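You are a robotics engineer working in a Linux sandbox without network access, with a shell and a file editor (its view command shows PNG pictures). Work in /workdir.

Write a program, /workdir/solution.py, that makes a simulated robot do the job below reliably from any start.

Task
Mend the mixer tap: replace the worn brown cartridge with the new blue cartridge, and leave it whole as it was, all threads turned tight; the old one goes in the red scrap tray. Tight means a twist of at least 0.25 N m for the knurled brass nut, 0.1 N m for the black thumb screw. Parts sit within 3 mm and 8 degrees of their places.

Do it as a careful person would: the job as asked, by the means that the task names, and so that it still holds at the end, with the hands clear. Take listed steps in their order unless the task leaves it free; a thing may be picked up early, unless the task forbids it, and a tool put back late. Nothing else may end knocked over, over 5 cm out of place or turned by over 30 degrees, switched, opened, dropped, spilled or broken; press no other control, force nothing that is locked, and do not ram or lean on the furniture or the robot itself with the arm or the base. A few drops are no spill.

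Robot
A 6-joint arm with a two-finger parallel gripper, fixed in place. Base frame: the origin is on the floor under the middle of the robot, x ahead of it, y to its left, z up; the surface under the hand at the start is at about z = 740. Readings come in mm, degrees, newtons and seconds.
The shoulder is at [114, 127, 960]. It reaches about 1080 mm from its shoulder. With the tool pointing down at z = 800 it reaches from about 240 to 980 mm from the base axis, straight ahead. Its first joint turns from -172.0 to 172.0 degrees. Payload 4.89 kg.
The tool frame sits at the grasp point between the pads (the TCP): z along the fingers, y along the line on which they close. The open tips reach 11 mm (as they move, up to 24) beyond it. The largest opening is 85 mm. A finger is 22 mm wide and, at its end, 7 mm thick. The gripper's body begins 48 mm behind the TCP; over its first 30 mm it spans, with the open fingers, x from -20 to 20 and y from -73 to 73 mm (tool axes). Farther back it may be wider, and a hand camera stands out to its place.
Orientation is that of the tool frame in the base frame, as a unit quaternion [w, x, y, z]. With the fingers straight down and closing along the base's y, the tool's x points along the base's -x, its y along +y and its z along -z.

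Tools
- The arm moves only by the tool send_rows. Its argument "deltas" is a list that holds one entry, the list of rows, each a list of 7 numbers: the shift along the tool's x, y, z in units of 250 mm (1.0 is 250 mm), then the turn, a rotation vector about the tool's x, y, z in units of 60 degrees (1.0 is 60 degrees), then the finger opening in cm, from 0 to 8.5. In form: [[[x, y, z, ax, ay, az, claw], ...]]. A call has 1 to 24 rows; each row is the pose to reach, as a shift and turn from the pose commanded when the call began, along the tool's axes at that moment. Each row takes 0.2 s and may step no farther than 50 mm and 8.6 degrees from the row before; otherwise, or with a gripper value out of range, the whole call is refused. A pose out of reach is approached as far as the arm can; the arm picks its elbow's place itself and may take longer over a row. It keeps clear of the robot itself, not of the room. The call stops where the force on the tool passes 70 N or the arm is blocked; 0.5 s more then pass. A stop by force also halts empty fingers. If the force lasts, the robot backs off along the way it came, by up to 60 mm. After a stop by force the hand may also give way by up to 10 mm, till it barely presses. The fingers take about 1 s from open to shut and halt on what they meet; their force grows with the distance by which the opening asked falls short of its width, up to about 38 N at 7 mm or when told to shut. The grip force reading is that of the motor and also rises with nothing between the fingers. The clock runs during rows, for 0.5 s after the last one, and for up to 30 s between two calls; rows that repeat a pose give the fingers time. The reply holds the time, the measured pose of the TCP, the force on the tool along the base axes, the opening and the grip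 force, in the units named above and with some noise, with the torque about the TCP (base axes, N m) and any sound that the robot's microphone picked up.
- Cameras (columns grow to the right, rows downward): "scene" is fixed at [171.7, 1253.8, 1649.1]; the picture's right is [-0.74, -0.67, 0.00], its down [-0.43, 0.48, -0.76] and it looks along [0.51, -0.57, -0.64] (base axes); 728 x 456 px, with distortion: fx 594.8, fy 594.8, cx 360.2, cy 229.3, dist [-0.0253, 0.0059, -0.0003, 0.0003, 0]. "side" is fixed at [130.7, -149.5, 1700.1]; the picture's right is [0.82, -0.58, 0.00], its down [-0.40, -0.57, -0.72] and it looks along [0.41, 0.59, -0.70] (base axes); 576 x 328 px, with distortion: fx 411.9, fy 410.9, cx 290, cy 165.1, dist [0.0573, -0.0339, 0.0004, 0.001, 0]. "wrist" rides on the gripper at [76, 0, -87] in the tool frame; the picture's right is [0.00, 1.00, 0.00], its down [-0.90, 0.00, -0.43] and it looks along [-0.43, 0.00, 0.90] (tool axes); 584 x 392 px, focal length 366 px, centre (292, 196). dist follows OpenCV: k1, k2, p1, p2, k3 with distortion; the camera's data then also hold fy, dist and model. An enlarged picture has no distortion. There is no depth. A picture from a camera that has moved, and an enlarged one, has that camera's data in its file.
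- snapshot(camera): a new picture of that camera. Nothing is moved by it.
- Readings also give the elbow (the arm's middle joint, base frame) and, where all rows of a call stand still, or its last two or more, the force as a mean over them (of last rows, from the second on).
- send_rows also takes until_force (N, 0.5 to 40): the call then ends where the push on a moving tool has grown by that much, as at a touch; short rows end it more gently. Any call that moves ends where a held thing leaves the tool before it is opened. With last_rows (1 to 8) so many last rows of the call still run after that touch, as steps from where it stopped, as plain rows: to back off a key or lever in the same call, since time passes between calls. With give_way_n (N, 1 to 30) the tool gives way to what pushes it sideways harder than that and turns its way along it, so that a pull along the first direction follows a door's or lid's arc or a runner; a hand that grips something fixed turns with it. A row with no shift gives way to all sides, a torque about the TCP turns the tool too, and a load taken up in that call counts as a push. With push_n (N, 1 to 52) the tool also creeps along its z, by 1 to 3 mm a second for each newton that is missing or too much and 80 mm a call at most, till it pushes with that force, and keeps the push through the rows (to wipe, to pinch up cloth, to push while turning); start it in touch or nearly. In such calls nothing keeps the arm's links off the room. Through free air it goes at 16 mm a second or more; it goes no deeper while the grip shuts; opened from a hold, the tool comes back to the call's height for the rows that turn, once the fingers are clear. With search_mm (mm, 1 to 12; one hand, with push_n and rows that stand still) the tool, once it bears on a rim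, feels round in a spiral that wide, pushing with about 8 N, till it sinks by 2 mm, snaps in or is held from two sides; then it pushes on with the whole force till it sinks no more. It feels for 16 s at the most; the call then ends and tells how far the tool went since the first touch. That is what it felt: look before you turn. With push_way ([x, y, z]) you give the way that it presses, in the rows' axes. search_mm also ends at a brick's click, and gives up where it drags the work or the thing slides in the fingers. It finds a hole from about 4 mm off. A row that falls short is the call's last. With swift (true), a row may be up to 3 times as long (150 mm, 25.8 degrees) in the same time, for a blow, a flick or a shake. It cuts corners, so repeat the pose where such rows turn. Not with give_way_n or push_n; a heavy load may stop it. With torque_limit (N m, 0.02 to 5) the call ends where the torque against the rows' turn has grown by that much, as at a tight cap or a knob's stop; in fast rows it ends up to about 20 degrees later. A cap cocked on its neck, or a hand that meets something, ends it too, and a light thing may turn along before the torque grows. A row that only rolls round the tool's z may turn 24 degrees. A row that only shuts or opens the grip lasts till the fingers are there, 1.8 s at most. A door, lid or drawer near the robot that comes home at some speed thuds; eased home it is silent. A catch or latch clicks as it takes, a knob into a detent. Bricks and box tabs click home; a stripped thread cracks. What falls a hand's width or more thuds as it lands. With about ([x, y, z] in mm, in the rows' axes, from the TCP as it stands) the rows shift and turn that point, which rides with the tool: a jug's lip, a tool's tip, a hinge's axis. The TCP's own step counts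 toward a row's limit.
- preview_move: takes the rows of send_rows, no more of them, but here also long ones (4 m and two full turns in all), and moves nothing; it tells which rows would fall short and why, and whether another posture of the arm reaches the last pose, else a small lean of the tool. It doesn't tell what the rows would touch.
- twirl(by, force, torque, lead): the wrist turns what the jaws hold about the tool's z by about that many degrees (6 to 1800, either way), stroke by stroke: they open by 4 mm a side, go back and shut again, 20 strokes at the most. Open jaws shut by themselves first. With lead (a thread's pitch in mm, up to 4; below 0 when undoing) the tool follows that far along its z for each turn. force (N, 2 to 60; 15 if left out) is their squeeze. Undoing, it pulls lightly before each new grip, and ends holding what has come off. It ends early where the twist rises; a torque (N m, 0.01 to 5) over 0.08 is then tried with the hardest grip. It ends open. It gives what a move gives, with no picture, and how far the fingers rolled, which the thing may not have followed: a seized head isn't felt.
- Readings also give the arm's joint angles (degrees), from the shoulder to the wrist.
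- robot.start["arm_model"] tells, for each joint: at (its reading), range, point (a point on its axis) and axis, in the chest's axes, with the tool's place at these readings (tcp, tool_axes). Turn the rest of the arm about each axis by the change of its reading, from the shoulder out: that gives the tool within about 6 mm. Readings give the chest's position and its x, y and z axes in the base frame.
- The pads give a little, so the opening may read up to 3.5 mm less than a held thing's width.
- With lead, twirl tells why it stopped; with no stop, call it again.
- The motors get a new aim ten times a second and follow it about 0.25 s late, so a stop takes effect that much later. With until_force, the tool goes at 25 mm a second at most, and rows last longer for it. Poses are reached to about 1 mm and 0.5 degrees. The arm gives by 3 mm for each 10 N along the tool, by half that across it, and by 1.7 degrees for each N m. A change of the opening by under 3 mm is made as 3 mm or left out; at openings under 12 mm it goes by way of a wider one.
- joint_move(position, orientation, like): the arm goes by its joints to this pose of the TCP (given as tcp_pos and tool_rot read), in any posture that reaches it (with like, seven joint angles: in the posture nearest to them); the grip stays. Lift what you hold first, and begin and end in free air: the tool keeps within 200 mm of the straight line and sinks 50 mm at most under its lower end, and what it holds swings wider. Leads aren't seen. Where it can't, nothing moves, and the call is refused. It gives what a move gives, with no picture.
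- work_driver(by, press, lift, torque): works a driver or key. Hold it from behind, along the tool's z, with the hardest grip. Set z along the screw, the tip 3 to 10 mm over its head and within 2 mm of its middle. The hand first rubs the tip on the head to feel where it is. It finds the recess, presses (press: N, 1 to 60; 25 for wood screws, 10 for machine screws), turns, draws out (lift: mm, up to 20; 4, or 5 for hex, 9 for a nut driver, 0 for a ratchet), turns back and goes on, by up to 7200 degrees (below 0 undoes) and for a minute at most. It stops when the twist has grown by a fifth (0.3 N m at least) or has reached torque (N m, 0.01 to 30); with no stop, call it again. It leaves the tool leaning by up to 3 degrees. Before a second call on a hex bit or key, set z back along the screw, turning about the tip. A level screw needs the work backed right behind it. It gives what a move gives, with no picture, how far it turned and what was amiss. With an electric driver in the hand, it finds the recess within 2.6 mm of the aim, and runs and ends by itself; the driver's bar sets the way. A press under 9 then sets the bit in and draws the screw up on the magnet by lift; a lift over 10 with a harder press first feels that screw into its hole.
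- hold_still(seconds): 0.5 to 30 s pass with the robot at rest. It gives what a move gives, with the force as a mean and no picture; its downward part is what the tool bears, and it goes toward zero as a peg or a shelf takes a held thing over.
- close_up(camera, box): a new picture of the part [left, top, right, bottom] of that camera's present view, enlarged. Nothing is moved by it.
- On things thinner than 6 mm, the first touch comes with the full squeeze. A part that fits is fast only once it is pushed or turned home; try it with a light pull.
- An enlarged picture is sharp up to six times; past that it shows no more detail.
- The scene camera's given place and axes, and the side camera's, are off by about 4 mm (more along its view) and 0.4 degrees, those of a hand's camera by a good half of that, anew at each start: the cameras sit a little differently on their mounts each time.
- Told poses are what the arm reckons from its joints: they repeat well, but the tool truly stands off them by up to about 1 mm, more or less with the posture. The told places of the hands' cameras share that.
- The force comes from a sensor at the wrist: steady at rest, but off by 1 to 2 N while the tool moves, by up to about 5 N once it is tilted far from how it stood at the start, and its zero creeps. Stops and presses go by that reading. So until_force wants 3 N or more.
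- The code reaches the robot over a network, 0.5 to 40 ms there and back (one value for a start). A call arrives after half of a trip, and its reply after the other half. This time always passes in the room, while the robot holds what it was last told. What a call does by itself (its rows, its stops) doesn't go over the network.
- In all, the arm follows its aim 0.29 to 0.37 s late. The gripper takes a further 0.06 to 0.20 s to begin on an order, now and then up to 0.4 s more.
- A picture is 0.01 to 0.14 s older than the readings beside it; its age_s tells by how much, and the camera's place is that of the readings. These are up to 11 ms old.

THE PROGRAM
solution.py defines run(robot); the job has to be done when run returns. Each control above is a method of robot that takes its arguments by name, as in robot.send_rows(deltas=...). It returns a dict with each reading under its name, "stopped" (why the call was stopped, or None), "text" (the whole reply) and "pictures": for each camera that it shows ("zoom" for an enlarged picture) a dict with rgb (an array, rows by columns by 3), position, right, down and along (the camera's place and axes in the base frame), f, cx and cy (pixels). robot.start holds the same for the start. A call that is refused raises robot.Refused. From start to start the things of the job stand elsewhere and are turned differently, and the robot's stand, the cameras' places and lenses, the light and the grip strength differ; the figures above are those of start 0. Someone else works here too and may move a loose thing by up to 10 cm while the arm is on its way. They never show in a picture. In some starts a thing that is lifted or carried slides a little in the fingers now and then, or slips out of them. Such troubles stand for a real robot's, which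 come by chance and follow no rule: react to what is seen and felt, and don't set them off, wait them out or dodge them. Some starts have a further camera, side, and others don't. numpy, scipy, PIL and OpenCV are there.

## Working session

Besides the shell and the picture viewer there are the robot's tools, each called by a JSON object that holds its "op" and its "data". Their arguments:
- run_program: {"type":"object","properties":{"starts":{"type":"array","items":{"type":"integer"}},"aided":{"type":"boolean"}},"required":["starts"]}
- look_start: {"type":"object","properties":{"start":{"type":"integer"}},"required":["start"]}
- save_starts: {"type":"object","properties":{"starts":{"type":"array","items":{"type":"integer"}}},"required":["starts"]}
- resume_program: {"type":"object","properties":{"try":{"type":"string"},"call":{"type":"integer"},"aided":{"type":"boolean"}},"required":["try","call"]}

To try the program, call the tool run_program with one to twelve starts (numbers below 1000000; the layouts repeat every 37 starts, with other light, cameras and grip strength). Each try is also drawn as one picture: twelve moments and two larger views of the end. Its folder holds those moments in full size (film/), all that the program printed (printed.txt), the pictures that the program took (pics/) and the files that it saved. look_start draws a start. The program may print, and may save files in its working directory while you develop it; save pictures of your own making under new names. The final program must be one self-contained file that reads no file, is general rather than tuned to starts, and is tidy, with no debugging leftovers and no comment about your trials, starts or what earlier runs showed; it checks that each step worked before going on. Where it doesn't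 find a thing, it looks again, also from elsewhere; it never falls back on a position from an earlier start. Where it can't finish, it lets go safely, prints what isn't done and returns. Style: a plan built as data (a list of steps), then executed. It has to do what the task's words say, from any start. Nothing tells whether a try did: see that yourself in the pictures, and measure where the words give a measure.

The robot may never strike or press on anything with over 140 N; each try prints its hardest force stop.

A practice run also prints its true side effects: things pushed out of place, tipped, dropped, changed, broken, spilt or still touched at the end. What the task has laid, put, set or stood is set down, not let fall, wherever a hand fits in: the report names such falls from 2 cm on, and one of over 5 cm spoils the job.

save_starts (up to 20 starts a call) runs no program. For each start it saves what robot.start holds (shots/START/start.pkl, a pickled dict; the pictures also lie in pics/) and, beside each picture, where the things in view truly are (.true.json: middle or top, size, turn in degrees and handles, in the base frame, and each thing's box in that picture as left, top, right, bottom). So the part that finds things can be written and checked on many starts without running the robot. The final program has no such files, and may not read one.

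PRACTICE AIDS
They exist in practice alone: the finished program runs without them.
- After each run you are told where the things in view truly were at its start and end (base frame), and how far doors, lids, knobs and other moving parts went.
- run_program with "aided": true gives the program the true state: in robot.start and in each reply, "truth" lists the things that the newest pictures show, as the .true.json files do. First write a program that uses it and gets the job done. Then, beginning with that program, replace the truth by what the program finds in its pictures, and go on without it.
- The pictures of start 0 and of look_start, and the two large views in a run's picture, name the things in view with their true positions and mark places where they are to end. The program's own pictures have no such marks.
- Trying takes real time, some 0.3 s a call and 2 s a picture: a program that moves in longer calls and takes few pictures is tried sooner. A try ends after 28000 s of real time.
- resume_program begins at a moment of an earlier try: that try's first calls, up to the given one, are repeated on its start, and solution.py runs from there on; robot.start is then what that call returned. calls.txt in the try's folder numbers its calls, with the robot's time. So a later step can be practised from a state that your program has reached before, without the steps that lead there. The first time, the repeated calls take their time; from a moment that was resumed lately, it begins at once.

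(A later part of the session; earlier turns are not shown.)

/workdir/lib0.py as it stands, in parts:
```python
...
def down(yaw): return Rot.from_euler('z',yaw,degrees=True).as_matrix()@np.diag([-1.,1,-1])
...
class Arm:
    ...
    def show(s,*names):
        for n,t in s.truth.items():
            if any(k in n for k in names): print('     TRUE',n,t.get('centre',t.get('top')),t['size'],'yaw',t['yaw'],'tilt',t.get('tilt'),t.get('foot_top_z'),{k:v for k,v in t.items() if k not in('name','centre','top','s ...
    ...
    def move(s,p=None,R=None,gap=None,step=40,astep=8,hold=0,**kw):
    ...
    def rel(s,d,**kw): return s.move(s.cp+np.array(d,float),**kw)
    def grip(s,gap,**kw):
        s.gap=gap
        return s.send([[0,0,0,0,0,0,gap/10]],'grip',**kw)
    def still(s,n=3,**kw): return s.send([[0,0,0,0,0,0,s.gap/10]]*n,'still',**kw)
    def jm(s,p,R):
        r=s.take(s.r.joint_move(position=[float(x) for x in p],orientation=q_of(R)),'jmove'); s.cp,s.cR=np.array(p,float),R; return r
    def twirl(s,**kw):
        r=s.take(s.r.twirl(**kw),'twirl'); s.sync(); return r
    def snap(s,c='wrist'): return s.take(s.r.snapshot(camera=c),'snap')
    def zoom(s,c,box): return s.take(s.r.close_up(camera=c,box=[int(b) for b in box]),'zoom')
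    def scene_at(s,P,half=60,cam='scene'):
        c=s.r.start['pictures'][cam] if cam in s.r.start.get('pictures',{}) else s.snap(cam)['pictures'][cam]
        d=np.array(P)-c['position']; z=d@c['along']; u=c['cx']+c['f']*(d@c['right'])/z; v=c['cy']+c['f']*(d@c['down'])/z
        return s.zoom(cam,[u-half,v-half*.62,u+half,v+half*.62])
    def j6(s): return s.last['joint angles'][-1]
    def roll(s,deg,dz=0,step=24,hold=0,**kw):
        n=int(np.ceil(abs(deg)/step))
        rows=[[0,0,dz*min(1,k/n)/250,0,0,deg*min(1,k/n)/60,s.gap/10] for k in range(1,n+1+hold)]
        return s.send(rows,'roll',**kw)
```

{"op": "resume_program", "data": {"try": "009_start0", "call": 167, "aided": true}}

```text
start 0: the program ran to its end; ended at 357 s after 46 calls; force stops 0; side effects: mx nut is still touched; picture: runs/010_start0/film.png
truly, at the start (base frame, mm): mixer tap middle [616.0, 542.0, 794.0], turned -61.0 degrees; blue cartridge middle [647.0, 378.0, 778.0], turned -24.0 degrees; tap lever middle [610.0, 539.0, 879.0], turned -61.0 degrees; chrome cover middle [642.0, 557.0, 845.0], turned -61.0 degrees; black thumb screw middle [642.0, 557.0, 884.0], turned -61.0 degrees; scrap top [641.0, 226.0, 753.0], turned 17.0 degrees
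truly, at the end (base frame, mm): mixer tap middle [616.0, 542.0, 794.0], turned -61.0 degrees; blue cartridge middle [641.0, 557.0, 850.0], turned -61.0 degrees; tap lever middle [561.0, 418.0, 757.0], turned 179.0 degrees; knurled brass nut middle [642.0, 557.0, 843.0], turned -159.0 degrees; chrome cover middle [729.0, 330.0, 767.0], turned -90.0 degrees; black thumb screw middle [560.0, 385.0, 772.0], turned 160.0 degrees; worn brown cartridge middle [640.0, 226.0, 782.0], turned -89.0 degrees; scrap top [642.0, 219.0, 753.0], turned 14.0 degrees; green work board middle [662.0, 458.0, 754.0], turned -85.0 degrees; red scrap tray middle [642.0, 219.0, 760.0], turned 14.0 degrees; orange t-shirt middle [686.0, 973.0, 770.0], its own corners (two of the hem, then the upper outer ends) [[654.0, 962.0, 748.0], [680.0, 955.0, 741.0], [744.0, 887.0, 741.0], [659.0, 1073.0, 742.0]], the middle of its top edge [730.0, 990.0, 742.0], 22% lying open
 force on the tool changed by as much as was asked; the commanded pose now lies on the r']
     TRUE blue cartridge [641.0, 557.0, 850.0] [25.0, 28.0, 58.0] yaw -61.0 tilt 0 [821.0, 879.0] {}
     TRUE knurled brass nut [642.0, 557.0, 847.0] [41.0, 41.0, 28.0] yaw 111.0 tilt 0 [833.0, 861.0] {}
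 328.3 roll       p[642.5 557.6 863.8] yaw -127.7 z[0.1  0.05] F[0.4, 3.2, 4.5] T[-0.02, 0.05, 0.03] gap 40.8 gf 37.2 j6 161.8 ['mean force: [-0.09, 2.5, 4.8]']
     TRUE knurled brass nut [642.0, 557.0, 846.0] [41.0, 41.0, 28.0] yaw 141.0 tilt 0 [832.0, 859.0] {}
 329.9 grip       p[642.4 557.7 863.8] yaw -127.7 z[0.1  0.05] F[-0.5, -0.7, -0.3] T[0.09, -0.05, -0.01] gap 52.0 gf 0.0 j6 161.9 ['mean force: [-0.33, -0.54, -0.27]']
 333.4 roll       p[642.5 556.6 861. ] yaw -157.6 z[0.11 0.02] F[-0.9, 0.1, -0.3] T[-0.03, -0.13, 0.01] gap 52.0 gf 0.0 j6 -168.2 []
 335.2 grip       p[642.4 557.1 860.9] yaw -158.0 z[0.09 0.13] F[-0.7, -0.4, -0.2] T[0.07, -0.07, -0.01] gap 40.8 gf 37.1 j6 -167.8 ['mean force: [-0.72, 0.01, -0.19]']
 339.5 roll       p[642.5 557.2 859.6] yaw -128.0 z[-0.05  0.1 ] F[-1.9, 0.3, 4.9] T[-0.51, -0.51, 0.04] gap 40.8 gf 37.1 j6 162.3 ['mean force: [-1.62, -0.76, 5.7]']
     TRUE knurled brass nut [642.0, 557.0, 844.0] [41.0, 41.0, 28.0] yaw 171.0 tilt 0 [830.0, 858.0] {}
 341.2 grip       p[642.5 557.3 859.6] yaw -128.3 z[-0.05  0.1 ] F[-0.1, 0.0, 0.3] T[-0.02, -0.01, 0.01] gap 52.0 gf 0.0 j6 162.4 ['mean force: [-0.27, -0.08, 0.16]']
 344.6 roll       p[642.9 556.8 856.3] yaw -157.5 z[ 0.13 -0.09] F[-0.7, -0.1, -0.2] T[-0.02, -0.11, 0.04] gap 52.0 gf 0.1 j6 -168.4 []
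 346.1 grip       p[642.5 557.2 856.4] yaw -157.4 z[ 0.02 -0.11] F[0.6, -1.8, 0.1] T[-0.31, -0.29, -0.02] gap 40.8 gf 37.7 j6 -168.4 ['mean force: [-0.49, -0.18, -0.04]']
 350.4 roll       p[642.7 557.5 854.9] yaw -127.5 z[0. 0.] F[-1.3, -1.4, 5.8] T[0.41, 0.46, -0.04] gap 40.8 gf 37.6 j6 161.7 ['mean force: [-1.7, -0.86, 5.85]']
     TRUE knurled brass nut [642.0, 557.0, 843.0] [41.0, 41.0, 28.0] yaw -159.0 tilt 0 [829.0, 857.0] {}
 352.3 grip       p[642.7 557.4 854.8] yaw -127.5 z[0. 0.] F[-0.6, 0.2, -0.3] T[-0.04, -0.08, 0.02] gap 52.0 gf 0.1 j6 161.6 ['mean force: [-0.55, 0.08, -0.13]']
 355.7 roll       p[642.7 557.1 851.3] yaw -157.7 z[0. 0.] F[-0.2, -0.5, -0.1] T[0.05, 0.0, -0.01] gap 52.0 gf 0.0 j6 -168.1 []
 356.9 grip       p[642.6 557.2 851.4] yaw -157.7 z[-0.02  0.11] F[-1.7, 1.3, 0.7] T[-0.42, -0.4, 0.02] gap 40.8 gf 37.8 j6 -168.1 ['mean force: [-0.51, -0.01, 0.05]']
```

```bash
cd /workdir; head -42 runs/010_start0/printed.txt | cut -c1-180; tail -1 runs/010_start0/calls.txt
```

```text
 282.9 start      p[643.5 555.2 875.2] yaw -141.3 z[-0.37  0.36] F[-0.8, -0.2, 0.1] T[0.03, -0.1, 0.0] gap 60.4 gf 0.0 j6 175.2 ['2.80 times; it has an f, cx and cy of its own']
 287.0 jmove      p[641.7 557.1 929.8] yaw 28.8 z[-0.11 -0.03] F[-0.2, -0.6, 0.0] T[0.09, 0.0, -0.02] gap 60.4 gf 0.0 j6 5.4 []
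 289.1 move       p[647.3 378.  930.1] yaw -24.0 z[0.07 0.34] F[-0.7, -0.5, 0.0] T[0.06, -0.08, 0.0] gap 22.4 gf 0.0 j6 45.6 []
        err [0.3 0.  0.1] [ 0.34 -0.07 -0.01]
 290.1 move       p[647.4 378.2 849.9] yaw -23.8 z[0.05 0.22] F[-0.8, -0.7, 0.4] T[0.1, -0.12, 0.02] gap 22.4 gf 0.0 j6 45.5 []
        err [ 0.4  0.2 -0.1] [ 0.22 -0.05  0.23]
 291.0 move       p[646.7 377.4 817.2] yaw -23.8 z[0.07 0.34] F[0.2, -0.1, 0.3] T[-0.01, 0.02, 0.0] gap 22.4 gf 0.1 j6 45.4 []
        err [-0.3 -0.6  0.2] [ 0.34 -0.07  0.23]
 292.4 grip       p[646.6 377.3 817.1] yaw -23.8 z[0.07 0.34] F[0.2, -0.2, 0.1] T[0.01, 0.03, 0.0] gap 8.0 gf 38.0 j6 45.4 ['mean force: [0.13, -0.16, 0.16]']
     TRUE blue cartridge [646.0, 377.0, 778.0] [25.0, 28.0, 58.0] yaw -24.0 tilt 1 [749.0, 807.0] {}
 293.7 move       p[647.  378.  930.5] yaw -23.8 z[0. 0.] F[-0.4, 0.0, -0.5] T[-0.02, -0.04, 0.01] gap 8.0 gf 38.1 j6 45.5 []
        err [0.  0.  0.5] [0.   0.   0.21]
 295.4 move       p[642.2 558.  929.9] yaw -60.9 z[-0.26  0.02] F[-0.5, -0.2, 0.1] T[0.03, -0.05, 0.0] gap 8.0 gf 37.5 j6 95.0 []
        err [ 0.   0.9 -0.1] [0.02 0.26 0.07]
     TRUE blue cartridge [641.0, 557.0, 891.0] [25.0, 28.0, 58.0] yaw -61.0 tilt 1 [862.0, 920.0] {}
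 296.3 move       p[642.7 557.6 910.3] yaw -60.8 z[-0.1   0.06] F[-0.3, -0.5, 0.0] T[0.06, -0.02, -0.01] gap 8.0 gf 37.7 j6 95.0 []
        err [0.5 0.5 0.3] [0.06 0.1  0.23]
 298.9 move       p[641.9 557.3 888.9] yaw -60.8 z[-0.1   0.06] F[-0.4, 0.0, 0.7] T[0.0, -0.07, 0.01] gap 8.0 gf 37.9 j6 95.0 ['stopped in row 9: the force on the tool changed by a
     TRUE blue cartridge [641.0, 557.0, 850.0] [25.0, 28.0, 58.0] yaw -61.0 tilt 0 [821.0, 879.0] {}
 300.4 still      p[642.  557.3 888.8] yaw -60.8 z[-0.1   0.06] F[-1.2, -0.5, 7.7] T[-0.05, -0.01, 0.01] gap 8.0 gf 38.0 j6 95.0 ['mean force: [-1.18, -0.45, 6.36]']
     TRUE blue cartridge [641.0, 557.0, 850.0] [25.0, 28.0, 58.0] yaw -61.0 tilt 0 [821.0, 879.0] {}
 302.0 grip       p[642.  557.3 888.8] yaw -60.8 z[-0.1   0.06] F[-1.0, -0.2, 0.2] T[0.02, -0.12, 0.01] gap 22.4 gf 0.0 j6 95.0 ['mean force: [-0.61, -0.07, 0.45]']
 303.1 move       p[642.3 557.  925.6] yaw -60.8 z[-0.1   0.06] F[-0.6, -0.2, -0.7] T[0.0, -0.08, -0.02] gap 22.4 gf 0.0 j6 94.9 []
        err [ 0.1 -0.1 -4.4] [0. 0. 0.]
     TRUE blue cartridge [641.0, 557.0, 850.0] [25.0, 28.0, 58.0] yaw -61.0 tilt 0 [821.0, 879.0] {}
 307.6 move       p[649.5 311.1 926.2] yaw 90.0 z[0.   0.16] F[0.1, -0.4, -0.6] T[0.04, 0.04, 0.0] gap 55.3 gf 0.0 j6 -73.8 []
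        err [-0.5  0.1 -3.8] [ 0.16 -0.    0.  ]
 309.0 move       p[649.1 310.5 780.9] yaw 89.8 z[-0.16  0.  ] F[-0.9, -0.3, -0.1] T[0.01, -0.12, 0.01] gap 55.3 gf 0.0 j6 -73.7 []
        err [-0.9 -0.5 -4.1] [ 0.    0.16 -0.16]
 310.8 grip       p[649.  310.4 781. ] yaw 89.8 z[-0.16  0.  ] F[-0.8, -0.5, 0.4] T[0.04, -0.1, 0.0] gap 40.8 gf 36.8 j6 -73.7 ['mean force: [-0.86, -0.27, 0.49]']
 312.2 move       p[648.5 310.8 926.4] yaw 89.8 z[-0.16  0.  ] F[-0.5, 0.0, -0.8] T[-0.01, -0.08, -0.02] gap 40.8 gf 37.4 j6 -73.6 []
        err [-1.5 -0.2 -3.6] [ 0.    0.16 -0.16]
 315.2 move       p[642.4 556.2 926.7] yaw 28.9 z[0.33 0.09] F[0.4, -0.4, -0.7] T[0.05, 0.07, 0.01] gap 40.8 gf 36.9 j6 5.3 []
        err [ 0.2 -0.9 -3.3] [ 0.09 -0.33 -0.15]
 318.3 roll       p[642.4 557.2 926. ] yaw -158.1 z[ 0.02 -0.11] F[-0.6, 0.3, -0.3] T[-0.02, -0.08, -0.01] gap 40.8 gf 37.2 j6 -167.7 []
     TRUE knurled brass nut [642.0, 557.0, 908.0] [41.0, 41.0, 28.0] yaw 111.0 tilt 0 [894.0, 922.0] {}
 322.4 move       p[642.6 557.3 865.1] yaw -158.1 z[ 0.02 -0.11] F[-0.8, -0.5, 0.3] T[0.04, -0.08, 0.0] gap 40.8 gf 36.7 j6 -167.7 ['stopped in row 18: the force on the tool change
     TRUE blue cartridge [641.0, 557.0, 850.0] [25.0, 28.0, 58.0] yaw -61.0 tilt 0 [821.0, 879.0] {}
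     TRUE knurled brass nut [642.0, 557.0, 847.0] [41.0, 41.0, 28.0] yaw 111.0 tilt 0 [833.0, 861.0] {}
 328.3 roll       p[642.5 557.6 863.8] yaw -127.7 z[0.1  0.05] F[0.4, 3.2, 4.5] T[-0.02, 0.05, 0.03] gap 40.8 gf 37.2 j6 161.8 ['mean force: [-0.09, 2.5, 4.8]']
     TRUE knurled brass nut [642.0, 557.0, 846.0] [41.0, 41.0, 28.0] yaw 141.0 tilt 0 [832.0, 859.0] {}
 329.9 grip       p[642.4 557.7 863.8] yaw -127.7 z[0.1  0.05] F[-0.5, -0.7, -0.3] T[0.09, -0.05, -0.01] gap 52.0 gf 0.0 j6 161.9 ['mean force: [-0.33, -0.54, -0.27]']
213 356.9 s send_rows
```

```bash
cd /workdir && cat > e.py <<'E'
def run(robot):
    a=Arm(robot); a.gap=0
    a.roll(220,dz=0.9,hold=2); a.snap(); a.show('nut')
    for i in range(22):
        r=a.roll(5,hold=1)
        if abs(r['wrist_torque'][2])>0.1: a.snap(); a.show('nut','mixer')
E
cat lib0.py e.py > solution.py
```

```text
(no output)
```

{"op": "resume_program", "data": {"try": "010_start0", "call": 213, "aided": true}}

```text
start 0: the program ran to its end; ended at 383 s after 46 calls; force stops 0; side effects: mx nut is still touched; picture: runs/011_start0/film.png
truly, at the start (base frame, mm): mixer tap middle [616.0, 542.0, 794.0], turned -61.0 degrees; blue cartridge middle [647.0, 378.0, 778.0], turned -24.0 degrees; tap lever middle [610.0, 539.0, 879.0], turned -61.0 degrees; chrome cover middle [642.0, 557.0, 845.0], turned -61.0 degrees; black thumb screw middle [642.0, 557.0, 884.0], turned -61.0 degrees; scrap top [641.0, 226.0, 753.0], turned 17.0 degrees
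truly, at the end (base frame, mm): mixer tap middle [611.0, 547.0, 794.0], turned -70.0 degrees; blue cartridge middle [638.0, 557.0, 850.0], turned -70.0 degrees; tap lever middle [561.0, 418.0, 757.0], turned 179.0 degrees; knurled brass nut middle [640.0, 557.0, 842.0], turned 72.0 degrees; chrome cover middle [730.0, 330.0, 767.0], turned -90.0 degrees; black thumb screw middle [560.0, 386.0, 772.0], turned 160.0 degrees; worn brown cartridge middle [640.0, 226.0, 782.0], turned -89.0 degrees; scrap top [642.0, 219.0, 753.0], turned 14.0 degrees; green work board middle [663.0, 459.0, 754.0], turned -85.0 degrees; red scrap tray middle [642.0, 219.0, 760.0], turned 14.0 degrees; orange t-shirt middle [686.0, 973.0, 770.0], its own corners (two of the hem, then the upper outer ends) [[654.0, 962.0, 748.0], [680.0, 955.0, 741.0], [744.0, 887.0, 741.0], [659.0, 1073.0, 742.0]], the middle of its top edge [730.0, 990.0, 742.0], 22% lying open
.0] [130.0, 167.0, 90.0] yaw -69.0 tilt 0 [749.0, 839.0] {}
     TRUE knurled brass nut [639.0, 557.0, 842.0] [41.0, 41.0, 28.0] yaw 73.0 tilt 0 [829.0, 856.0] {}
 376.9 roll       p[639.5 556.1 850. ] yaw -97.5 z[-0.17 -0.15] F[-8.7, -4.0, 0.3] T[0.06, -0.15, 0.41] gap 41.7 gf 38.2 j6 131.8 []
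     TRUE mixer tap [611.0, 546.0, 794.0] [130.0, 167.0, 90.0] yaw -69.0 tilt 0 [749.0, 839.0] {}
     TRUE knurled brass nut [639.0, 557.0, 842.0] [41.0, 41.0, 28.0] yaw 73.0 tilt 0 [829.0, 856.0] {}
 377.9 roll       p[639.6 557.6 849.9] yaw -103.1 z[-0.07  0.09] F[-8.9, -1.7, 1.6] T[0.04, 0.06, 0.19] gap 41.1 gf 38.0 j6 137.3 []
     TRUE mixer tap [611.0, 546.0, 794.0] [130.0, 167.0, 90.0] yaw -69.0 tilt 0 [749.0, 839.0] {}
     TRUE knurled brass nut [639.0, 557.0, 842.0] [41.0, 41.0, 28.0] yaw 72.0 tilt 0 [829.0, 856.0] {}
 379.0 roll       p[639.3 556.8 850.1] yaw -107.2 z[-0.16  0.02] F[-9.8, -2.4, -0.5] T[0.16, -0.25, 0.43] gap 40.5 gf 37.3 j6 141.4 []
     TRUE mixer tap [611.0, 546.0, 794.0] [130.0, 167.0, 90.0] yaw -69.0 tilt 0 [749.0, 839.0] {}
     TRUE knurled brass nut [639.0, 557.0, 842.0] [41.0, 41.0, 28.0] yaw 72.0 tilt 0 [829.0, 856.0] {}
 380.0 roll       p[639.2 556.7 850. ] yaw -111.7 z[-0.09 -0.06] F[-8.0, -2.5, 0.9] T[0.18, 0.14, 0.86] gap 41.1 gf 37.6 j6 145.9 []
     TRUE mixer tap [611.0, 546.0, 794.0] [130.0, 167.0, 90.0] yaw -69.0 tilt 0 [749.0, 839.0] {}
     TRUE knurled brass nut [639.0, 557.0, 842.0] [41.0, 41.0, 28.0] yaw 72.0 tilt 0 [829.0, 856.0] {}
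 381.1 roll       p[640.1 557.9 849.9] yaw -117.1 z[-0.02  0.26] F[-6.1, -1.1, -0.3] T[0.06, -0.1, 0.76] gap 41.7 gf 38.2 j6 151.3 []
     TRUE mixer tap [611.0, 547.0, 794.0] [130.0, 167.0, 90.0] yaw -70.0 tilt 0 [749.0, 839.0] {}
     TRUE knurled brass nut [640.0, 557.0, 842.0] [41.0, 41.0, 28.0] yaw 72.0 tilt 0 [829.0, 856.0] {}
 382.1 roll       p[639.8 557.4 849.9] yaw -122.2 z[0. 0.] F[-7.8, -1.4, 0.0] T[-0.07, -0.2, 0.58] gap 42.0 gf 37.6 j6 156.5 []
     TRUE mixer tap [611.0, 547.0, 794.0] [130.0, 167.0, 90.0] yaw -70.0 tilt 0 [749.0, 839.0] {}
     TRUE knurled brass nut [640.0, 557.0, 842.0] [41.0, 41.0, 28.0] yaw 72.0 tilt 0 [829.0, 856.0] {}
 383.2 roll       p[640.6 558.2 850. ] yaw -127.5 z[-0.05  0.1 ] F[-3.2, 2.2, 0.3] T[-0.03, -0.24, 0.44] gap 42.0 gf 37.9 j6 161.7 []
     TRUE mixer tap [611.0, 547.0, 794.0] [130.0, 167.0, 90.0] yaw -70.0 tilt 0 [749.0, 839.0] {}
     TRUE knurled brass nut [640.0, 557.0, 842.0] [41.0, 41.0, 28.0] yaw 72.0 tilt 0 [829.0, 856.0] {}
```

```bash
cd /workdir; head -44 runs/011_start0/printed.txt | cut -c1-180 | sed 's/\[130.0, 167.0, 90.0\]//; s/\[41.0, 41.0, 28.0\]//'
```

```text
 356.9 start      p[642.2 557.2 851.6] yaw -157.7 z[-0.02  0.11] F[-1.7, 1.3, 0.7] T[-0.42, -0.4, 0.02] gap 40.8 gf 37.9 j6 -168.1 ['mean force: [-0.51, -0.01, 0.05]']
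 360.0 roll       p[642.8 553.9 850.6] yaw -17.0 z[ 0.06 -0.36] F[-0.8, -8.9, 0.7] T[-0.32, 0.19, 0.57] gap 41.1 gf 37.7 j6 51.1 ['mean force: [-0.98, -9.54, 0.89]']
     TRUE knurled brass nut [640.0, 554.0, 842.0]  yaw 77.0 tilt 0 [829.0, 856.0] {}
 361.0 roll       p[643.6 553.3 850.6] yaw -22.1 z[ 0.18 -0.27] F[2.4, -8.7, -0.3] T[0.02, -0.02, 0.72] gap 41.7 gf 37.9 j6 56.2 []
     TRUE mixer tap [613.0, 542.0, 794.0]  yaw -66.0 tilt 0 [749.0, 839.0] {}
     TRUE knurled brass nut [640.0, 554.0, 842.0]  yaw 77.0 tilt 0 [829.0, 856.0] {}
 362.1 roll       p[643.  553.1 850.8] yaw -27.3 z[ 0.06 -0.25] F[-0.5, -9.8, 0.7] T[-0.22, 0.14, 0.5] gap 42.0 gf 38.1 j6 61.3 []
     TRUE mixer tap [613.0, 542.0, 794.0]  yaw -66.0 tilt 0 [749.0, 839.0] {}
     TRUE knurled brass nut [640.0, 554.0, 842.0]  yaw 77.0 tilt 0 [829.0, 856.0] {}
 363.1 roll       p[643.2 552.8 850.7] yaw -32.4 z[ 0.16 -0.28] F[-2.1, -10.7, 0.9] T[0.09, -0.06, 0.49] gap 42.0 gf 38.1 j6 66.4 []
     TRUE mixer tap [613.0, 542.0, 794.0]  yaw -66.0 tilt 0 [749.0, 839.0] {}
     TRUE knurled brass nut [640.0, 555.0, 842.0]  yaw 77.0 tilt 0 [829.0, 856.0] {}
 364.2 roll       p[642.9 552.7 850.7] yaw -37.9 z[ 0.21 -0.44] F[-2.3, -11.9, 1.8] T[0.17, -0.09, 0.34] gap 41.1 gf 37.3 j6 72.0 []
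     TRUE mixer tap [613.0, 542.0, 794.0]  yaw -66.0 tilt 0 [749.0, 839.0] {}
     TRUE knurled brass nut [640.0, 555.0, 842.0]  yaw 77.0 tilt 0 [829.0, 856.0] {}
 365.2 roll       p[641.9 553.6 850.6] yaw -42.7 z[ 0.09 -0.4 ] F[-6.5, -11.8, 2.1] T[0.14, -0.42, 0.33] gap 40.5 gf 37.6 j6 76.8 []
     TRUE mixer tap [613.0, 542.0, 794.0]  yaw -66.0 tilt 0 [749.0, 839.0] {}
     TRUE knurled brass nut [640.0, 555.0, 842.0]  yaw 77.0 tilt 0 [829.0, 856.0] {}
 366.3 roll       p[641.3 553.5 850.5] yaw -47.2 z[ 0.07 -0.41] F[-6.8, -13.0, 1.4] T[0.33, -0.35, 0.47] gap 40.8 gf 38.0 j6 81.3 []
     TRUE mixer tap [611.0, 544.0, 794.0]  yaw -67.0 tilt 0 [749.0, 839.0] {}
     TRUE knurled brass nut [639.0, 555.0, 842.0]  yaw 75.0 tilt 0 [829.0, 856.0] {}
 367.4 roll       p[641.2 552.8 850.4] yaw -52.1 z[ 0.   -0.26] F[-5.4, -11.3, 0.0] T[0.12, -0.38, 0.62] gap 41.7 gf 37.8 j6 86.2 []
     TRUE mixer tap [611.0, 544.0, 794.0]  yaw -68.0 tilt 0 [749.0, 839.0] {}
     TRUE knurled brass nut [639.0, 556.0, 842.0]  yaw 74.0 tilt 0 [829.0, 856.0] {}
 368.4 roll       p[640.3 553.3 850.4] yaw -57.1 z[ 0.19 -0.37] F[-9.7, -12.5, 2.0] T[0.14, -0.27, 0.68] gap 42.0 gf 38.0 j6 91.2 []
     TRUE mixer tap [610.0, 545.0, 794.0]  yaw -68.0 tilt 0 [749.0, 839.0] {}
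     TRUE knurled brass nut [639.0, 556.0, 842.0]  yaw 74.0 tilt 0 [829.0, 856.0] {}
 369.5 roll       p[640.2 553.  850.2] yaw -62.3 z[-0.02 -0.26] F[-9.1, -12.1, 1.0] T[0.06, -0.06, 0.59] gap 42.0 gf 37.7 j6 96.4 []
     TRUE mixer tap [610.0, 545.0, 794.0]  yaw -68.0 tilt 0 [749.0, 839.0] {}
     TRUE knurled brass nut [639.0, 556.0, 842.0]  yaw 74.0 tilt 0 [829.0, 856.0] {}
 370.5 roll       p[639.9 553.7 850.1] yaw -67.6 z[ 0.06 -0.32] F[-9.0, -10.9, 1.6] T[-0.2, 0.22, 0.34] gap 41.7 gf 37.6 j6 101.7 []
     TRUE mixer tap [610.0, 545.0, 794.0]  yaw -68.0 tilt 0 [749.0, 839.0] {}
     TRUE knurled brass nut [639.0, 556.0, 842.0]  yaw 74.0 tilt 0 [829.0, 856.0] {}
 371.6 roll       p[639.1 555.1 850.3] yaw -73.0 z[-0.11 -0.34] F[-11.4, -7.8, 1.9] T[0.13, -0.2, 0.22] gap 41.1 gf 37.8 j6 107.3 []
     TRUE mixer tap [610.0, 545.0, 794.0]  yaw -68.0 tilt 0 [749.0, 839.0] {}
     TRUE knurled brass nut [639.0, 556.0, 842.0]  yaw 74.0 tilt 0 [829.0, 856.0] {}
 372.6 roll       p[639.5 554.2 850.5] yaw -76.8 z[ 0.04 -0.32] F[-12.5, -11.0, 2.3] T[0.2, -0.03, 0.59] gap 40.5 gf 37.5 j6 111.0 []
     TRUE mixer tap [610.0, 545.0, 794.0]  yaw -68.0 tilt 0 [749.0, 839.0] {}
     TRUE knurled brass nut [639.0, 556.0, 842.0]  yaw 74.0 tilt 0 [829.0, 856.0] {}
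 373.7 roll       p[639.2 555.9 849.9] yaw -81.8 z[-0.06 -0.25] F[-9.4, -6.0, 2.5] T[-0.02, -0.06, 0.93] gap 41.1 gf 37.2 j6 116.1 []
     TRUE mixer tap [611.0, 546.0, 794.0]  yaw -69.0 tilt 0 [749.0, 839.0] {}
     TRUE knurled brass nut [639.0, 557.0, 842.0]  yaw 73.0 tilt 0 [829.0, 856.0] {}
 374.8 roll       p[639.2 555.6 849.7] yaw -87.2 z[ 0.   -0.16] F[-8.3, -6.8, 1.4] T[-0.08, 0.36, 0.64] gap 41.7 gf 38.0 j6 121.4 []
     TRUE mixer tap [611.0, 546.0, 794.0]  yaw -69.0 tilt 0 [749.0, 839.0] {}
```

```bash
cd /workdir && cat > e.py <<'E'
def run(robot):
    a=Arm(robot); a.gap=0
    T=np.array([642.2,557.1])
    a.grip(52); a.jm([*T,860],a.R) if False else None
    a.move([*T,858]); a.roll(-a.j6())
    a.twirl(by=400,force=15,torque=0.35,lead=1.5); a.snap(); a.show('nut','mixer')
    a.move([*T,930],gap=62); 
    C=np.array([729.5,330.])
    a.jm([*C,930],down(0)); a.move([*C,783]); a.grip(0); a.move([*C,935]); a.move([*T,935],down(29)); a.snap(); a.show('cover')
    a.move([*T,900]); a.move([*T,855],step=4,until_force=4); a.snap(); a.show('cover')
    for f in (6,10,15,22):
        a.still(4,push_n=f); a.snap(); a.show('cover')
    a.grip(62); a.move([*T,935]); a.snap(); a.show('cover','mixer','lever','screw')
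    R=down(89)@Rot.from_euler('y',16,degrees=True).as_matrix()
    print(R)
    H=np.array([560,385,772.])+R[:,2]*-4
    a.jm([560,385,935],down(89)); a.move(H-R[:,2]*60,R,gap=46); a.snap(); a.zoom('wrist',[212,130,372,270]); a.move(H); a.grip(0); a.snap(); a.show('lever','screw')
    a.rel([0,0,30]); a.move([560,385,935],down(89)); a.snap(); a.show('lever','screw')
E
cat lib0.py e.py > solution.py
```

```text
(no output)
```

{"op": "resume_program", "data": {"try": "010_start0", "call": 213, "aided": true}}

```text
start 0: the program ran to its end; ended at 408 s after 36 calls; force stops 0; side effects: mx lever is still touched; picture: runs/012_start0/film.png
truly, at the start (base frame, mm): mixer tap middle [616.0, 542.0, 794.0], turned -61.0 degrees; blue cartridge middle [647.0, 378.0, 778.0], turned -24.0 degrees; tap lever middle [610.0, 539.0, 879.0], turned -61.0 degrees; chrome cover middle [642.0, 557.0, 845.0], turned -61.0 degrees; black thumb screw middle [642.0, 557.0, 884.0], turned -61.0 degrees; scrap top [641.0, 226.0, 753.0], turned 17.0 degrees
truly, at the end (base frame, mm): mixer tap middle [616.0, 542.0, 794.0], turned -61.0 degrees; blue cartridge middle [641.0, 557.0, 850.0], turned -61.0 degrees; tap lever middle [561.0, 421.0, 925.0], turned 178.0 degrees; chrome cover middle [642.0, 557.0, 845.0], turned -61.0 degrees; black thumb screw middle [560.0, 385.0, 930.0], turned 159.0 degrees; worn brown cartridge middle [640.0, 226.0, 782.0], turned -89.0 degrees; scrap top [642.0, 219.0, 753.0], turned 14.0 degrees; green work board middle [662.0, 458.0, 754.0], turned -85.0 degrees; red scrap tray middle [642.0, 219.0, 760.0], turned 14.0 degrees
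still      p[642.3 557.2 857.2] yaw 29.1 z[0.22 0.06] F[-5.6, -2.8, 20.8] T[-0.16, -0.1, 0.0] gap 47.6 gf 36.9 j6 5.1 ['mean force: [-4.59, -1.97, 19.37]', 'heard: snap']
     TRUE chrome cover [642.0, 557.0, 845.0] [48.0, 48.0, 36.0] yaw -61.0 tilt 0 [827.0, 863.0] {}
 398.8 grip       p[642.3 557.2 857.3] yaw 29.1 z[0.11 0.03] F[-1.4, 0.3, 0.4] T[-0.06, -0.21, 0.0] gap 62.1 gf 0.1 j6 5.1 ['mean force: [-1.42, 0.19, 0.34]']
 399.8 move       p[641.9 557.1 923.8] yaw 29.1 z[0.11 0.03] F[0.2, -0.6, -0.1] T[0.05, 0.05, 0.01] gap 62.1 gf 0.0 j6 5.1 []
        err [ -0.3   0.  -11.2] [-0.03  0.11 -0.  ]
     TRUE mixer tap [616.0, 542.0, 794.0] [130.0, 167.0, 90.0] yaw -61.0 tilt 0 [749.0, 839.0] {}
     TRUE tap lever [561.0, 418.0, 757.0] [32.0, 105.0, 29.0] yaw 179.0 tilt 16 [728.0, 786.0] {}
     TRUE chrome cover [642.0, 557.0, 845.0] [48.0, 48.0, 36.0] yaw -61.0 tilt 0 [827.0, 863.0] {}
     TRUE black thumb screw [560.0, 385.0, 772.0] [18.0, 18.0, 22.0] yaw 160.0 tilt 16 [758.0, 786.0] {}
[[-0.02 -1.   -0.  ]
 [-0.96  0.02 -0.28]
 [ 0.28  0.   -0.96]]
 402.0 jmove      p[560.1 385.  935.5] yaw 89.0 z[-0.08  0.08] F[-0.7, 0.0, -0.2] T[-0.02, -0.09, -0.01] gap 62.1 gf 0.1 j6 -63.7 []
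 403.2 move       p[560.5 402.9 833.7] yaw 88.8 z[ -0.49 -15.87] F[0.7, -0.3, 0.5] T[0.07, 0.09, -0.03] gap 46.1 gf 0.1 j6 -55.9 []
        err [0.19 0.26 0.18] [-0.09  0.15 -0.25]
 404.3 move       p[559.8 386.1 775.8] yaw 88.8 z[ -0.41 -15.8 ] F[0.1, 0.3, 0.4] T[0.0, 0.05, -0.01] gap 46.1 gf 0.0 j6 -57.2 []
        err [-0.22 -0.   -0.05] [-0.01  0.07 -0.24]
 405.8 grip       p[559.7 386.  775.9] yaw 88.8 z[ -0.41 -15.8 ] F[-0.1, 0.2, 0.7] T[0.0, -0.01, 0.0] gap 32.0 gf 37.8 j6 -57.2 ['mean force: [-0.05, 0.21, 0.59]']
     TRUE tap lever [560.0, 418.0, 757.0] [32.0, 105.0, 29.0] yaw 178.0 tilt 16 [728.0, 786.0] {}
     TRUE black thumb screw [559.0, 385.0, 772.0] [18.0, 18.0, 22.0] yaw 159.0 tilt 16 [758.0, 786.0] {}
 406.6 move       p[559.8 386.1 806. ] yaw 88.8 z[ -0.41 -15.8 ] F[0.0, 0.4, -0.3] T[-0.05, 0.01, 0.0] gap 32.0 gf 38.1 j6 -57.2 []
        err [-0.22 -0.    0.15] [-0.01  0.07 -0.24]
 408.0 move       p[560.1 385.  934.3] yaw 89.0 z[-0.16  0.  ] F[-1.2, -0.2, -0.7] T[-0.01, -0.18, -0.01] gap 32.0 gf 38.0 j6 -63.7 []
        err [ 0.1  0.  -0.7] [0.   0.16 0.03]
     TRUE tap lever [561.0, 421.0, 925.0] [32.0, 105.0, 29.0] yaw 178.0 tilt 1 [910.0, 940.0] {}
     TRUE black thumb screw [560.0, 385.0, 930.0] [18.0, 18.0, 22.0] yaw 159.0 tilt 1 [919.0, 942.0] {}
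```

```bash
cd /workdir; grep -v " err " runs/012_start0/printed.txt | head -44 | cut -c1-250 | sed 's/\[130.0, 167.0, 90.0\]//; s/\[41.0, 41.0, 28.0\]//'; tail -1 runs/012_start0/calls.txt
```

```text
 356.9 start      p[642.2 557.2 851.6] yaw -157.7 z[-0.02  0.11] F[-1.7, 1.3, 0.7] T[-0.42, -0.4, 0.02] gap 40.8 gf 37.9 j6 -168.1 ['mean force: [-0.51, -0.01, 0.05]']
 358.0 grip       p[642.4 557.  851.5] yaw -157.7 z[-0.02  0.11] F[-0.9, -0.3, -0.5] T[0.04, -0.11, 0.0] gap 51.7 gf 0.0 j6 -168.1 ['mean force: [-0.85, -0.24, -0.34]']
 358.8 move       p[642.6 557.  857.8] yaw -157.7 z[-0.02  0.11] F[-0.2, -0.2, 0.3] T[0.02, -0.02, 0.0] gap 52.0 gf 0.0 j6 -168.1 []
 361.1 roll       p[642.6 557.  857.8] yaw 34.0 z[ 0.29 -0.15] F[-0.4, -0.5, -0.3] T[0.07, -0.03, -0.02] gap 52.0 gf 0.1 j6 0.3 []
 377.4 twirl      p[642.3 557.5 857.8] yaw -19.2 z[ 0.09 -0.13] F[-0.9, -0.6, 0.1] T[0.06, -0.09, 0.0] gap 62.7 gf 0.1 j6 53.4 ['mean force: [-0.79, -0.4, -0.07]', 'fingers rolled: 104.0', 'strokes: 3', 'stopped: the twist at the wrist rose to the to
     TRUE mixer tap [616.0, 542.0, 794.0]  yaw -61.0 tilt 0 [749.0, 839.0] {}
     TRUE knurled brass nut [642.0, 557.0, 842.0]  yaw 100.0 tilt 0 [829.0, 856.0] {}
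 378.5 move       p[641.9 557.5 929.7] yaw -19.2 z[ 0.11 -0.02] F[-0.7, -0.7, -0.7] T[0.1, -0.1, -0.01] gap 62.7 gf 0.1 j6 53.4 []
 380.0 jmove      p[730.3 329.1 930.5] yaw 0.1 z[-0.34  0.11] F[-0.8, 0.5, 0.2] T[-0.09, -0.1, 0.0] gap 62.7 gf 0.1 j6 15.6 []
 381.5 move       p[729.3 329.7 782.9] yaw 0.1 z[-0.23 -0.11] F[-0.6, -0.8, -0.1] T[0.11, -0.08, 0.03] gap 62.7 gf 0.0 j6 15.8 []
 383.3 grip       p[729.5 329.6 783. ] yaw 0.1 z[-0.11  0.11] F[-0.7, -0.2, 0.2] T[0.03, -0.08, -0.01] gap 47.6 gf 37.3 j6 15.7 ['mean force: [-0.67, -0.26, 0.14]']
 384.7 move       p[729.1 329.9 934.9] yaw 0.1 z[-0.23  0.11] F[-0.7, 0.4, -0.5] T[-0.07, -0.1, -0.01] gap 47.6 gf 37.1 j6 15.7 []
 386.9 move       p[642.  557.2 934.5] yaw 29.2 z[0. 0.] F[-0.4, -0.1, 0.0] T[-0.01, -0.07, 0.01] gap 47.6 gf 36.9 j6 5.0 []
     TRUE chrome cover [642.0, 557.0, 919.0] [48.0, 48.0, 36.0] yaw -61.0 tilt 0 [901.0, 937.0] {}
 387.7 move       p[641.8 557.3 900.6] yaw 29.1 z[0.11 0.03] F[-0.9, -0.4, -0.1] T[0.06, -0.12, 0.02] gap 47.6 gf 37.0 j6 5.1 []
 390.9 move       p[642.3 557.2 858.5] yaw 29.1 z[0. 0.] F[-1.4, 0.4, 1.2] T[-0.08, -0.19, 0.01] gap 47.6 gf 36.8 j6 5.1 ['stopped in row 12: the force on the tool changed by as much as was asked; the commanded pose now lies on the r']
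     TRUE chrome cover [642.0, 557.0, 846.0] [48.0, 48.0, 36.0] yaw -61.0 tilt 0 [828.0, 865.0] {}
 392.4 still      p[642.4 557.3 858.4] yaw 29.1 z[0.11 0.03] F[-1.7, 0.1, 5.9] T[-0.13, -0.11, 0.01] gap 47.6 gf 37.0 j6 5.1 ['mean force: [-1.73, 0.13, 4.88]']
     TRUE chrome cover [642.0, 557.0, 846.0] [48.0, 48.0, 36.0] yaw -61.0 tilt 0 [828.0, 864.0] {}
 393.8 still      p[642.6 557.4 858.3] yaw 29.1 z[0.11 0.03] F[-2.3, -0.5, 9.5] T[-0.1, -0.11, 0.01] gap 47.6 gf 36.9 j6 5.1 ['mean force: [-2.34, -0.27, 8.87]']
     TRUE chrome cover [643.0, 557.0, 846.0] [48.0, 48.0, 36.0] yaw -61.0 tilt 0 [828.0, 864.0] {}
 395.3 still      p[642.8 557.6 858.2] yaw 29.1 z[0.22 0.06] F[-3.7, -1.3, 15.1] T[-0.17, -0.06, 0.01] gap 47.6 gf 37.3 j6 5.1 ['mean force: [-3.47, -1.12, 13.98]']
     TRUE chrome cover [643.0, 557.0, 846.0] [48.0, 48.0, 36.0] yaw -61.0 tilt 0 [828.0, 864.0] {}
 396.7 still      p[642.3 557.2 857.2] yaw 29.1 z[0.22 0.06] F[-5.6, -2.8, 20.8] T[-0.16, -0.1, 0.0] gap 47.6 gf 36.9 j6 5.1 ['mean force: [-4.59, -1.97, 19.37]', 'heard: snap']
     TRUE chrome cover [642.0, 557.0, 845.0] [48.0, 48.0, 36.0] yaw -61.0 tilt 0 [827.0, 863.0] {}
 398.8 grip       p[642.3 557.2 857.3] yaw 29.1 z[0.11 0.03] F[-1.4, 0.3, 0.4] T[-0.06, -0.21, 0.0] gap 62.1 gf 0.1 j6 5.1 ['mean force: [-1.42, 0.19, 0.34]']
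 399.8 move       p[641.9 557.1 923.8] yaw 29.1 z[0.11 0.03] F[0.2, -0.6, -0.1] T[0.05, 0.05, 0.01] gap 62.1 gf 0.0 j6 5.1 []
     TRUE mixer tap [616.0, 542.0, 794.0]  yaw -61.0 tilt 0 [749.0, 839.0] {}
     TRUE tap lever [561.0, 418.0, 757.0] [32.0, 105.0, 29.0] yaw 179.0 tilt 16 [728.0, 786.0] {}
     TRUE chrome cover [642.0, 557.0, 845.0] [48.0, 48.0, 36.0] yaw -61.0 tilt 0 [827.0, 863.0] {}
     TRUE black thumb screw [560.0, 385.0, 772.0] [18.0, 18.0, 22.0] yaw 160.0 tilt 16 [758.0, 786.0] {}
[[-0.02 -1.   -0.  ]
 [-0.96  0.02 -0.28]
 [ 0.28  0.   -0.96]]
 402.0 jmove      p[560.1 385.  935.5] yaw 89.0 z[-0.08  0.08] F[-0.7, 0.0, -0.2] T[-0.02, -0.09, -0.01] gap 62.1 gf 0.1 j6 -63.7 []
 403.2 move       p[560.5 402.9 833.7] yaw 88.8 z[ -0.49 -15.87] F[0.7, -0.3, 0.5] T[0.07, 0.09, -0.03] gap 46.1 gf 0.1 j6 -55.9 []
 404.3 move       p[559.8 386.1 775.8] yaw 88.8 z[ -0.41 -15.8 ] F[0.1, 0.3, 0.4] T[0.0, 0.05, -0.01] gap 46.1 gf 0.0 j6 -57.2 []
 405.8 grip       p[559.7 386.  775.9] yaw 88.8 z[ -0.41 -15.8 ] F[-0.1, 0.2, 0.7] T[0.0, -0.01, 0.0] gap 32.0 gf 37.8 j6 -57.2 ['mean force: [-0.05, 0.21, 0.59]']
     TRUE tap lever [560.0, 418.0, 757.0] [32.0, 105.0, 29.0] yaw 178.0 tilt 16 [728.0, 786.0] {}
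     TRUE black thumb screw [559.0, 385.0, 772.0] [18.0, 18.0, 22.0] yaw 159.0 tilt 16 [758.0, 786.0] {}
 406.6 move       p[559.8 386.1 806. ] yaw 88.8 z[ -0.41 -15.8 ] F[0.0, 0.4, -0.3] T[-0.05, 0.01, 0.0] gap 32.0 gf 38.1 j6 -57.2 []
 408.0 move       p[560.1 385.  934.3] yaw 89.0 z[-0.16  0.  ] F[-1.2, -0.2, -0.7] T[-0.01, -0.18, -0.01] gap 32.0 gf 38.0 j6 -63.7 []
     TRUE tap lever [561.0, 421.0, 925.0] [32.0, 105.0, 29.0] yaw 178.0 tilt 1 [910.0, 940.0] {}
     TRUE black thumb screw [560.0, 385.0, 930.0] [18.0, 18.0, 22.0] yaw 159.0 tilt 1 [919.0, 942.0] {}
249 408.1 s snapshot
```

```bash
cd /workdir && cat > e.py <<'E'
def run(robot):
    a=Arm(robot); a.gap=0
    T=np.array([642.2,557.1])
    a.snap(); a.zoom('wrist',[172,190,412,390])
    a.jm([*T,930],down(-150)); a.snap(); a.show('lever','screw')
    a.move([*T,912]); a.move([*T,912]+(a.cp-a.p)); a.snap(); a.show('lever','screw'); a.scene_at([*T,880],40)
    a.move([*T,880],step=3,until_force=5); a.snap(); a.show('lever','screw')
    a.rel([0,0,-3],hold=2); a.snap(); a.show('lever','screw'); a.rel([0,0,3])
    a.grip(46); a.move([*T,930],gap=32); a.snap(); a.show('lever','screw'); a.zoom('wrist',[212,130,372,270]); a.scene_at([*T,880],40)
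    a.roll(-168-a.j6()); a.move([*T,912]); a.grip(0); a.snap(); a.show('lever','screw')
    a.rel([0,0,-6],step=2,until_force=4); a.snap(); a.show('lever','screw')
    for i in range(2):
        a.rel([0,0,-1.2]); a.roll(330,dz=0.73,torque_limit=0.1,hold=2); a.snap(); a.show('lever','screw')
        a.rel([0,0,1.2]); a.grip(30); a.roll(-168-a.j6() if i==0 else -a.j6())
        if i==0: a.grip(0)
    a.twirl(by=900,force=15,torque=0.15,lead=0.8); a.snap(); a.show('lever','screw','mixer')
    a.rel([0,0,40]); a.snap(); a.show('lever','screw','mixer')
E
cat lib0.py e.py > solution.py
```

```text
(no output)
```

{"op": "resume_program", "data": {"try": "012_start0", "call": 249, "aided": true}}

```text
start 0: the program ran to its end; ended at 505 s after 43 calls; force stops 0; side effects: none; picture: runs/013_start0/film.png
truly, at the start (base frame, mm): mixer tap middle [616.0, 542.0, 794.0], turned -61.0 degrees; blue cartridge middle [647.0, 378.0, 778.0], turned -24.0 degrees; tap lever middle [610.0, 539.0, 879.0], turned -61.0 degrees; chrome cover middle [642.0, 557.0, 845.0], turned -61.0 degrees; black thumb screw middle [642.0, 557.0, 884.0], turned -61.0 degrees; scrap top [641.0, 226.0, 753.0], turned 17.0 degrees
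truly, at the end (base frame, mm): mixer tap middle [616.0, 542.0, 794.0], turned -61.0 degrees; tap lever middle [610.0, 539.0, 879.0], turned -61.0 degrees; chrome cover middle [642.0, 557.0, 845.0], turned -61.0 degrees; black thumb screw middle [642.0, 557.0, 884.0], turned -72.0 degrees; worn brown cartridge middle [640.0, 226.0, 782.0], turned -89.0 degrees; scrap top [642.0, 219.0, 753.0], turned 14.0 degrees; green work board middle [662.0, 458.0, 754.0], turned -85.0 degrees; red scrap tray middle [642.0, 219.0, 760.0], turned 14.0 degrees
yaw -127.8 z[-0.1  -0.05] F[-0.6, 0.0, -0.3] T[-0.02, -0.08, 0.0] gap 30.4 gf 0.1 j6 162.0 ['mean force: [-0.46, 0.03, -0.28]']
 434.5 roll       p[641.8 557.5 910.8] yaw -157.6 z[0.11 0.02] F[-0.2, 0.0, -0.2] T[-0.02, -0.02, 0.0] gap 30.4 gf 0.2 j6 -168.2 []
 435.9 grip       p[642.  557.2 911. ] yaw -157.7 z[0.11 0.02] F[-0.2, -1.4, 0.3] T[-0.02, -0.04, 0.0] gap 17.7 gf 37.5 j6 -168.1 ['mean force: [-0.23, -0.85, -0.1]']
 436.8 move       p[642.  557.1 911. ] yaw -157.7 z[0.11 0.02] F[-0.2, -0.6, 2.0] T[-0.05, -0.05, -0.01] gap 17.7 gf 37.0 j6 -168.1 []
        err [-0.2  -0.2   0.73] [ 0.27 -0.18  0.  ]
 441.4 roll       p[642.1 556.9 910.5] yaw -128.0 z[ 0.05 -0.1 ] F[-0.8, 0.1, 2.8] T[0.03, -0.1, 0.02] gap 17.7 gf 37.7 j6 162.1 ['mean force: [-0.75, 0.12, 2.63]']
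     TRUE tap lever [610.0, 539.0, 877.0] [32.0, 105.0, 29.0] yaw -61.0 tilt 4 [859.0, 894.0] {}
     TRUE black thumb screw [642.0, 557.0, 885.0] [18.0, 18.0, 22.0] yaw -21.0 tilt 0 [874.0, 896.0] {}
 442.2 move       p[642.1 556.9 910.5] yaw -127.8 z[ 0.05 -0.1 ] F[-0.7, 0.1, 0.2] T[0.01, -0.13, 0.0] gap 17.7 gf 37.6 j6 162.0 []
        err [-0.1  -0.39 -0.24] [ 0.14 -0.12 -0.05]
 443.2 grip       p[642.1 557.  910.5] yaw -127.8 z[ 0.05 -0.1 ] F[-1.1, 0.1, -0.5] T[-0.02, -0.14, 0.01] gap 30.4 gf 0.0 j6 161.9 ['mean force: [-0.88, -0.08, -0.12]']
 445.3 roll       p[641.7 556.9 910.4] yaw 34.4 z[-0.07  0.22] F[-0.4, 0.1, -0.3] T[-0.03, -0.03, 0.0] gap 30.4 gf 0.0 j6 -0.3 []
 503.6 twirl      p[641.6 556.9 910. ] yaw 36.6 z[ 0.22 -0.29] F[-0.8, 0.4, 0.0] T[-0.05, -0.11, -0.02] gap 27.2 gf 0.0 j6 -2.3 ['mean force: [-0.87, 0.21, 0.07]', 'fingers rolled: 772.0', 'strokes: 7', 'stopped: the twist at the wrist rose to the torque asked for']
     TRUE mixer tap [616.0, 542.0, 794.0] [130.0, 167.0, 90.0] yaw -61.0 tilt 0 [749.0, 839.0] {}
     TRUE tap lever [610.0, 539.0, 879.0] [32.0, 105.0, 29.0] yaw -61.0 tilt 0 [864.0, 893.0] {}
     TRUE black thumb screw [642.0, 557.0, 884.0] [18.0, 18.0, 22.0] yaw -72.0 tilt 0 [873.0, 895.0] {}
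 505.0 move       p[641.7 557.  949.8] yaw 36.6 z[ 0.22 -0.29] F[-1.5, -0.5, -0.5] T[0.06, -0.22, -0.02] gap 30.4 gf 0.1 j6 -2.3 []
        err [ 0.1  0.1 -0.2] [0. 0. 0.]
     TRUE mixer tap [616.0, 542.0, 794.0] [130.0, 167.0, 90.0] yaw -61.0 tilt 0 [749.0, 839.0] {}
     TRUE tap lever [610.0, 539.0, 879.0] [32.0, 105.0, 29.0] yaw -61.0 tilt 0 [864.0, 893.0] {}
     TRUE black thumb screw [642.0, 557.0, 884.0] [18.0, 18.0, 22.0] yaw -72.0 tilt 0 [873.0, 895.0] {}
```

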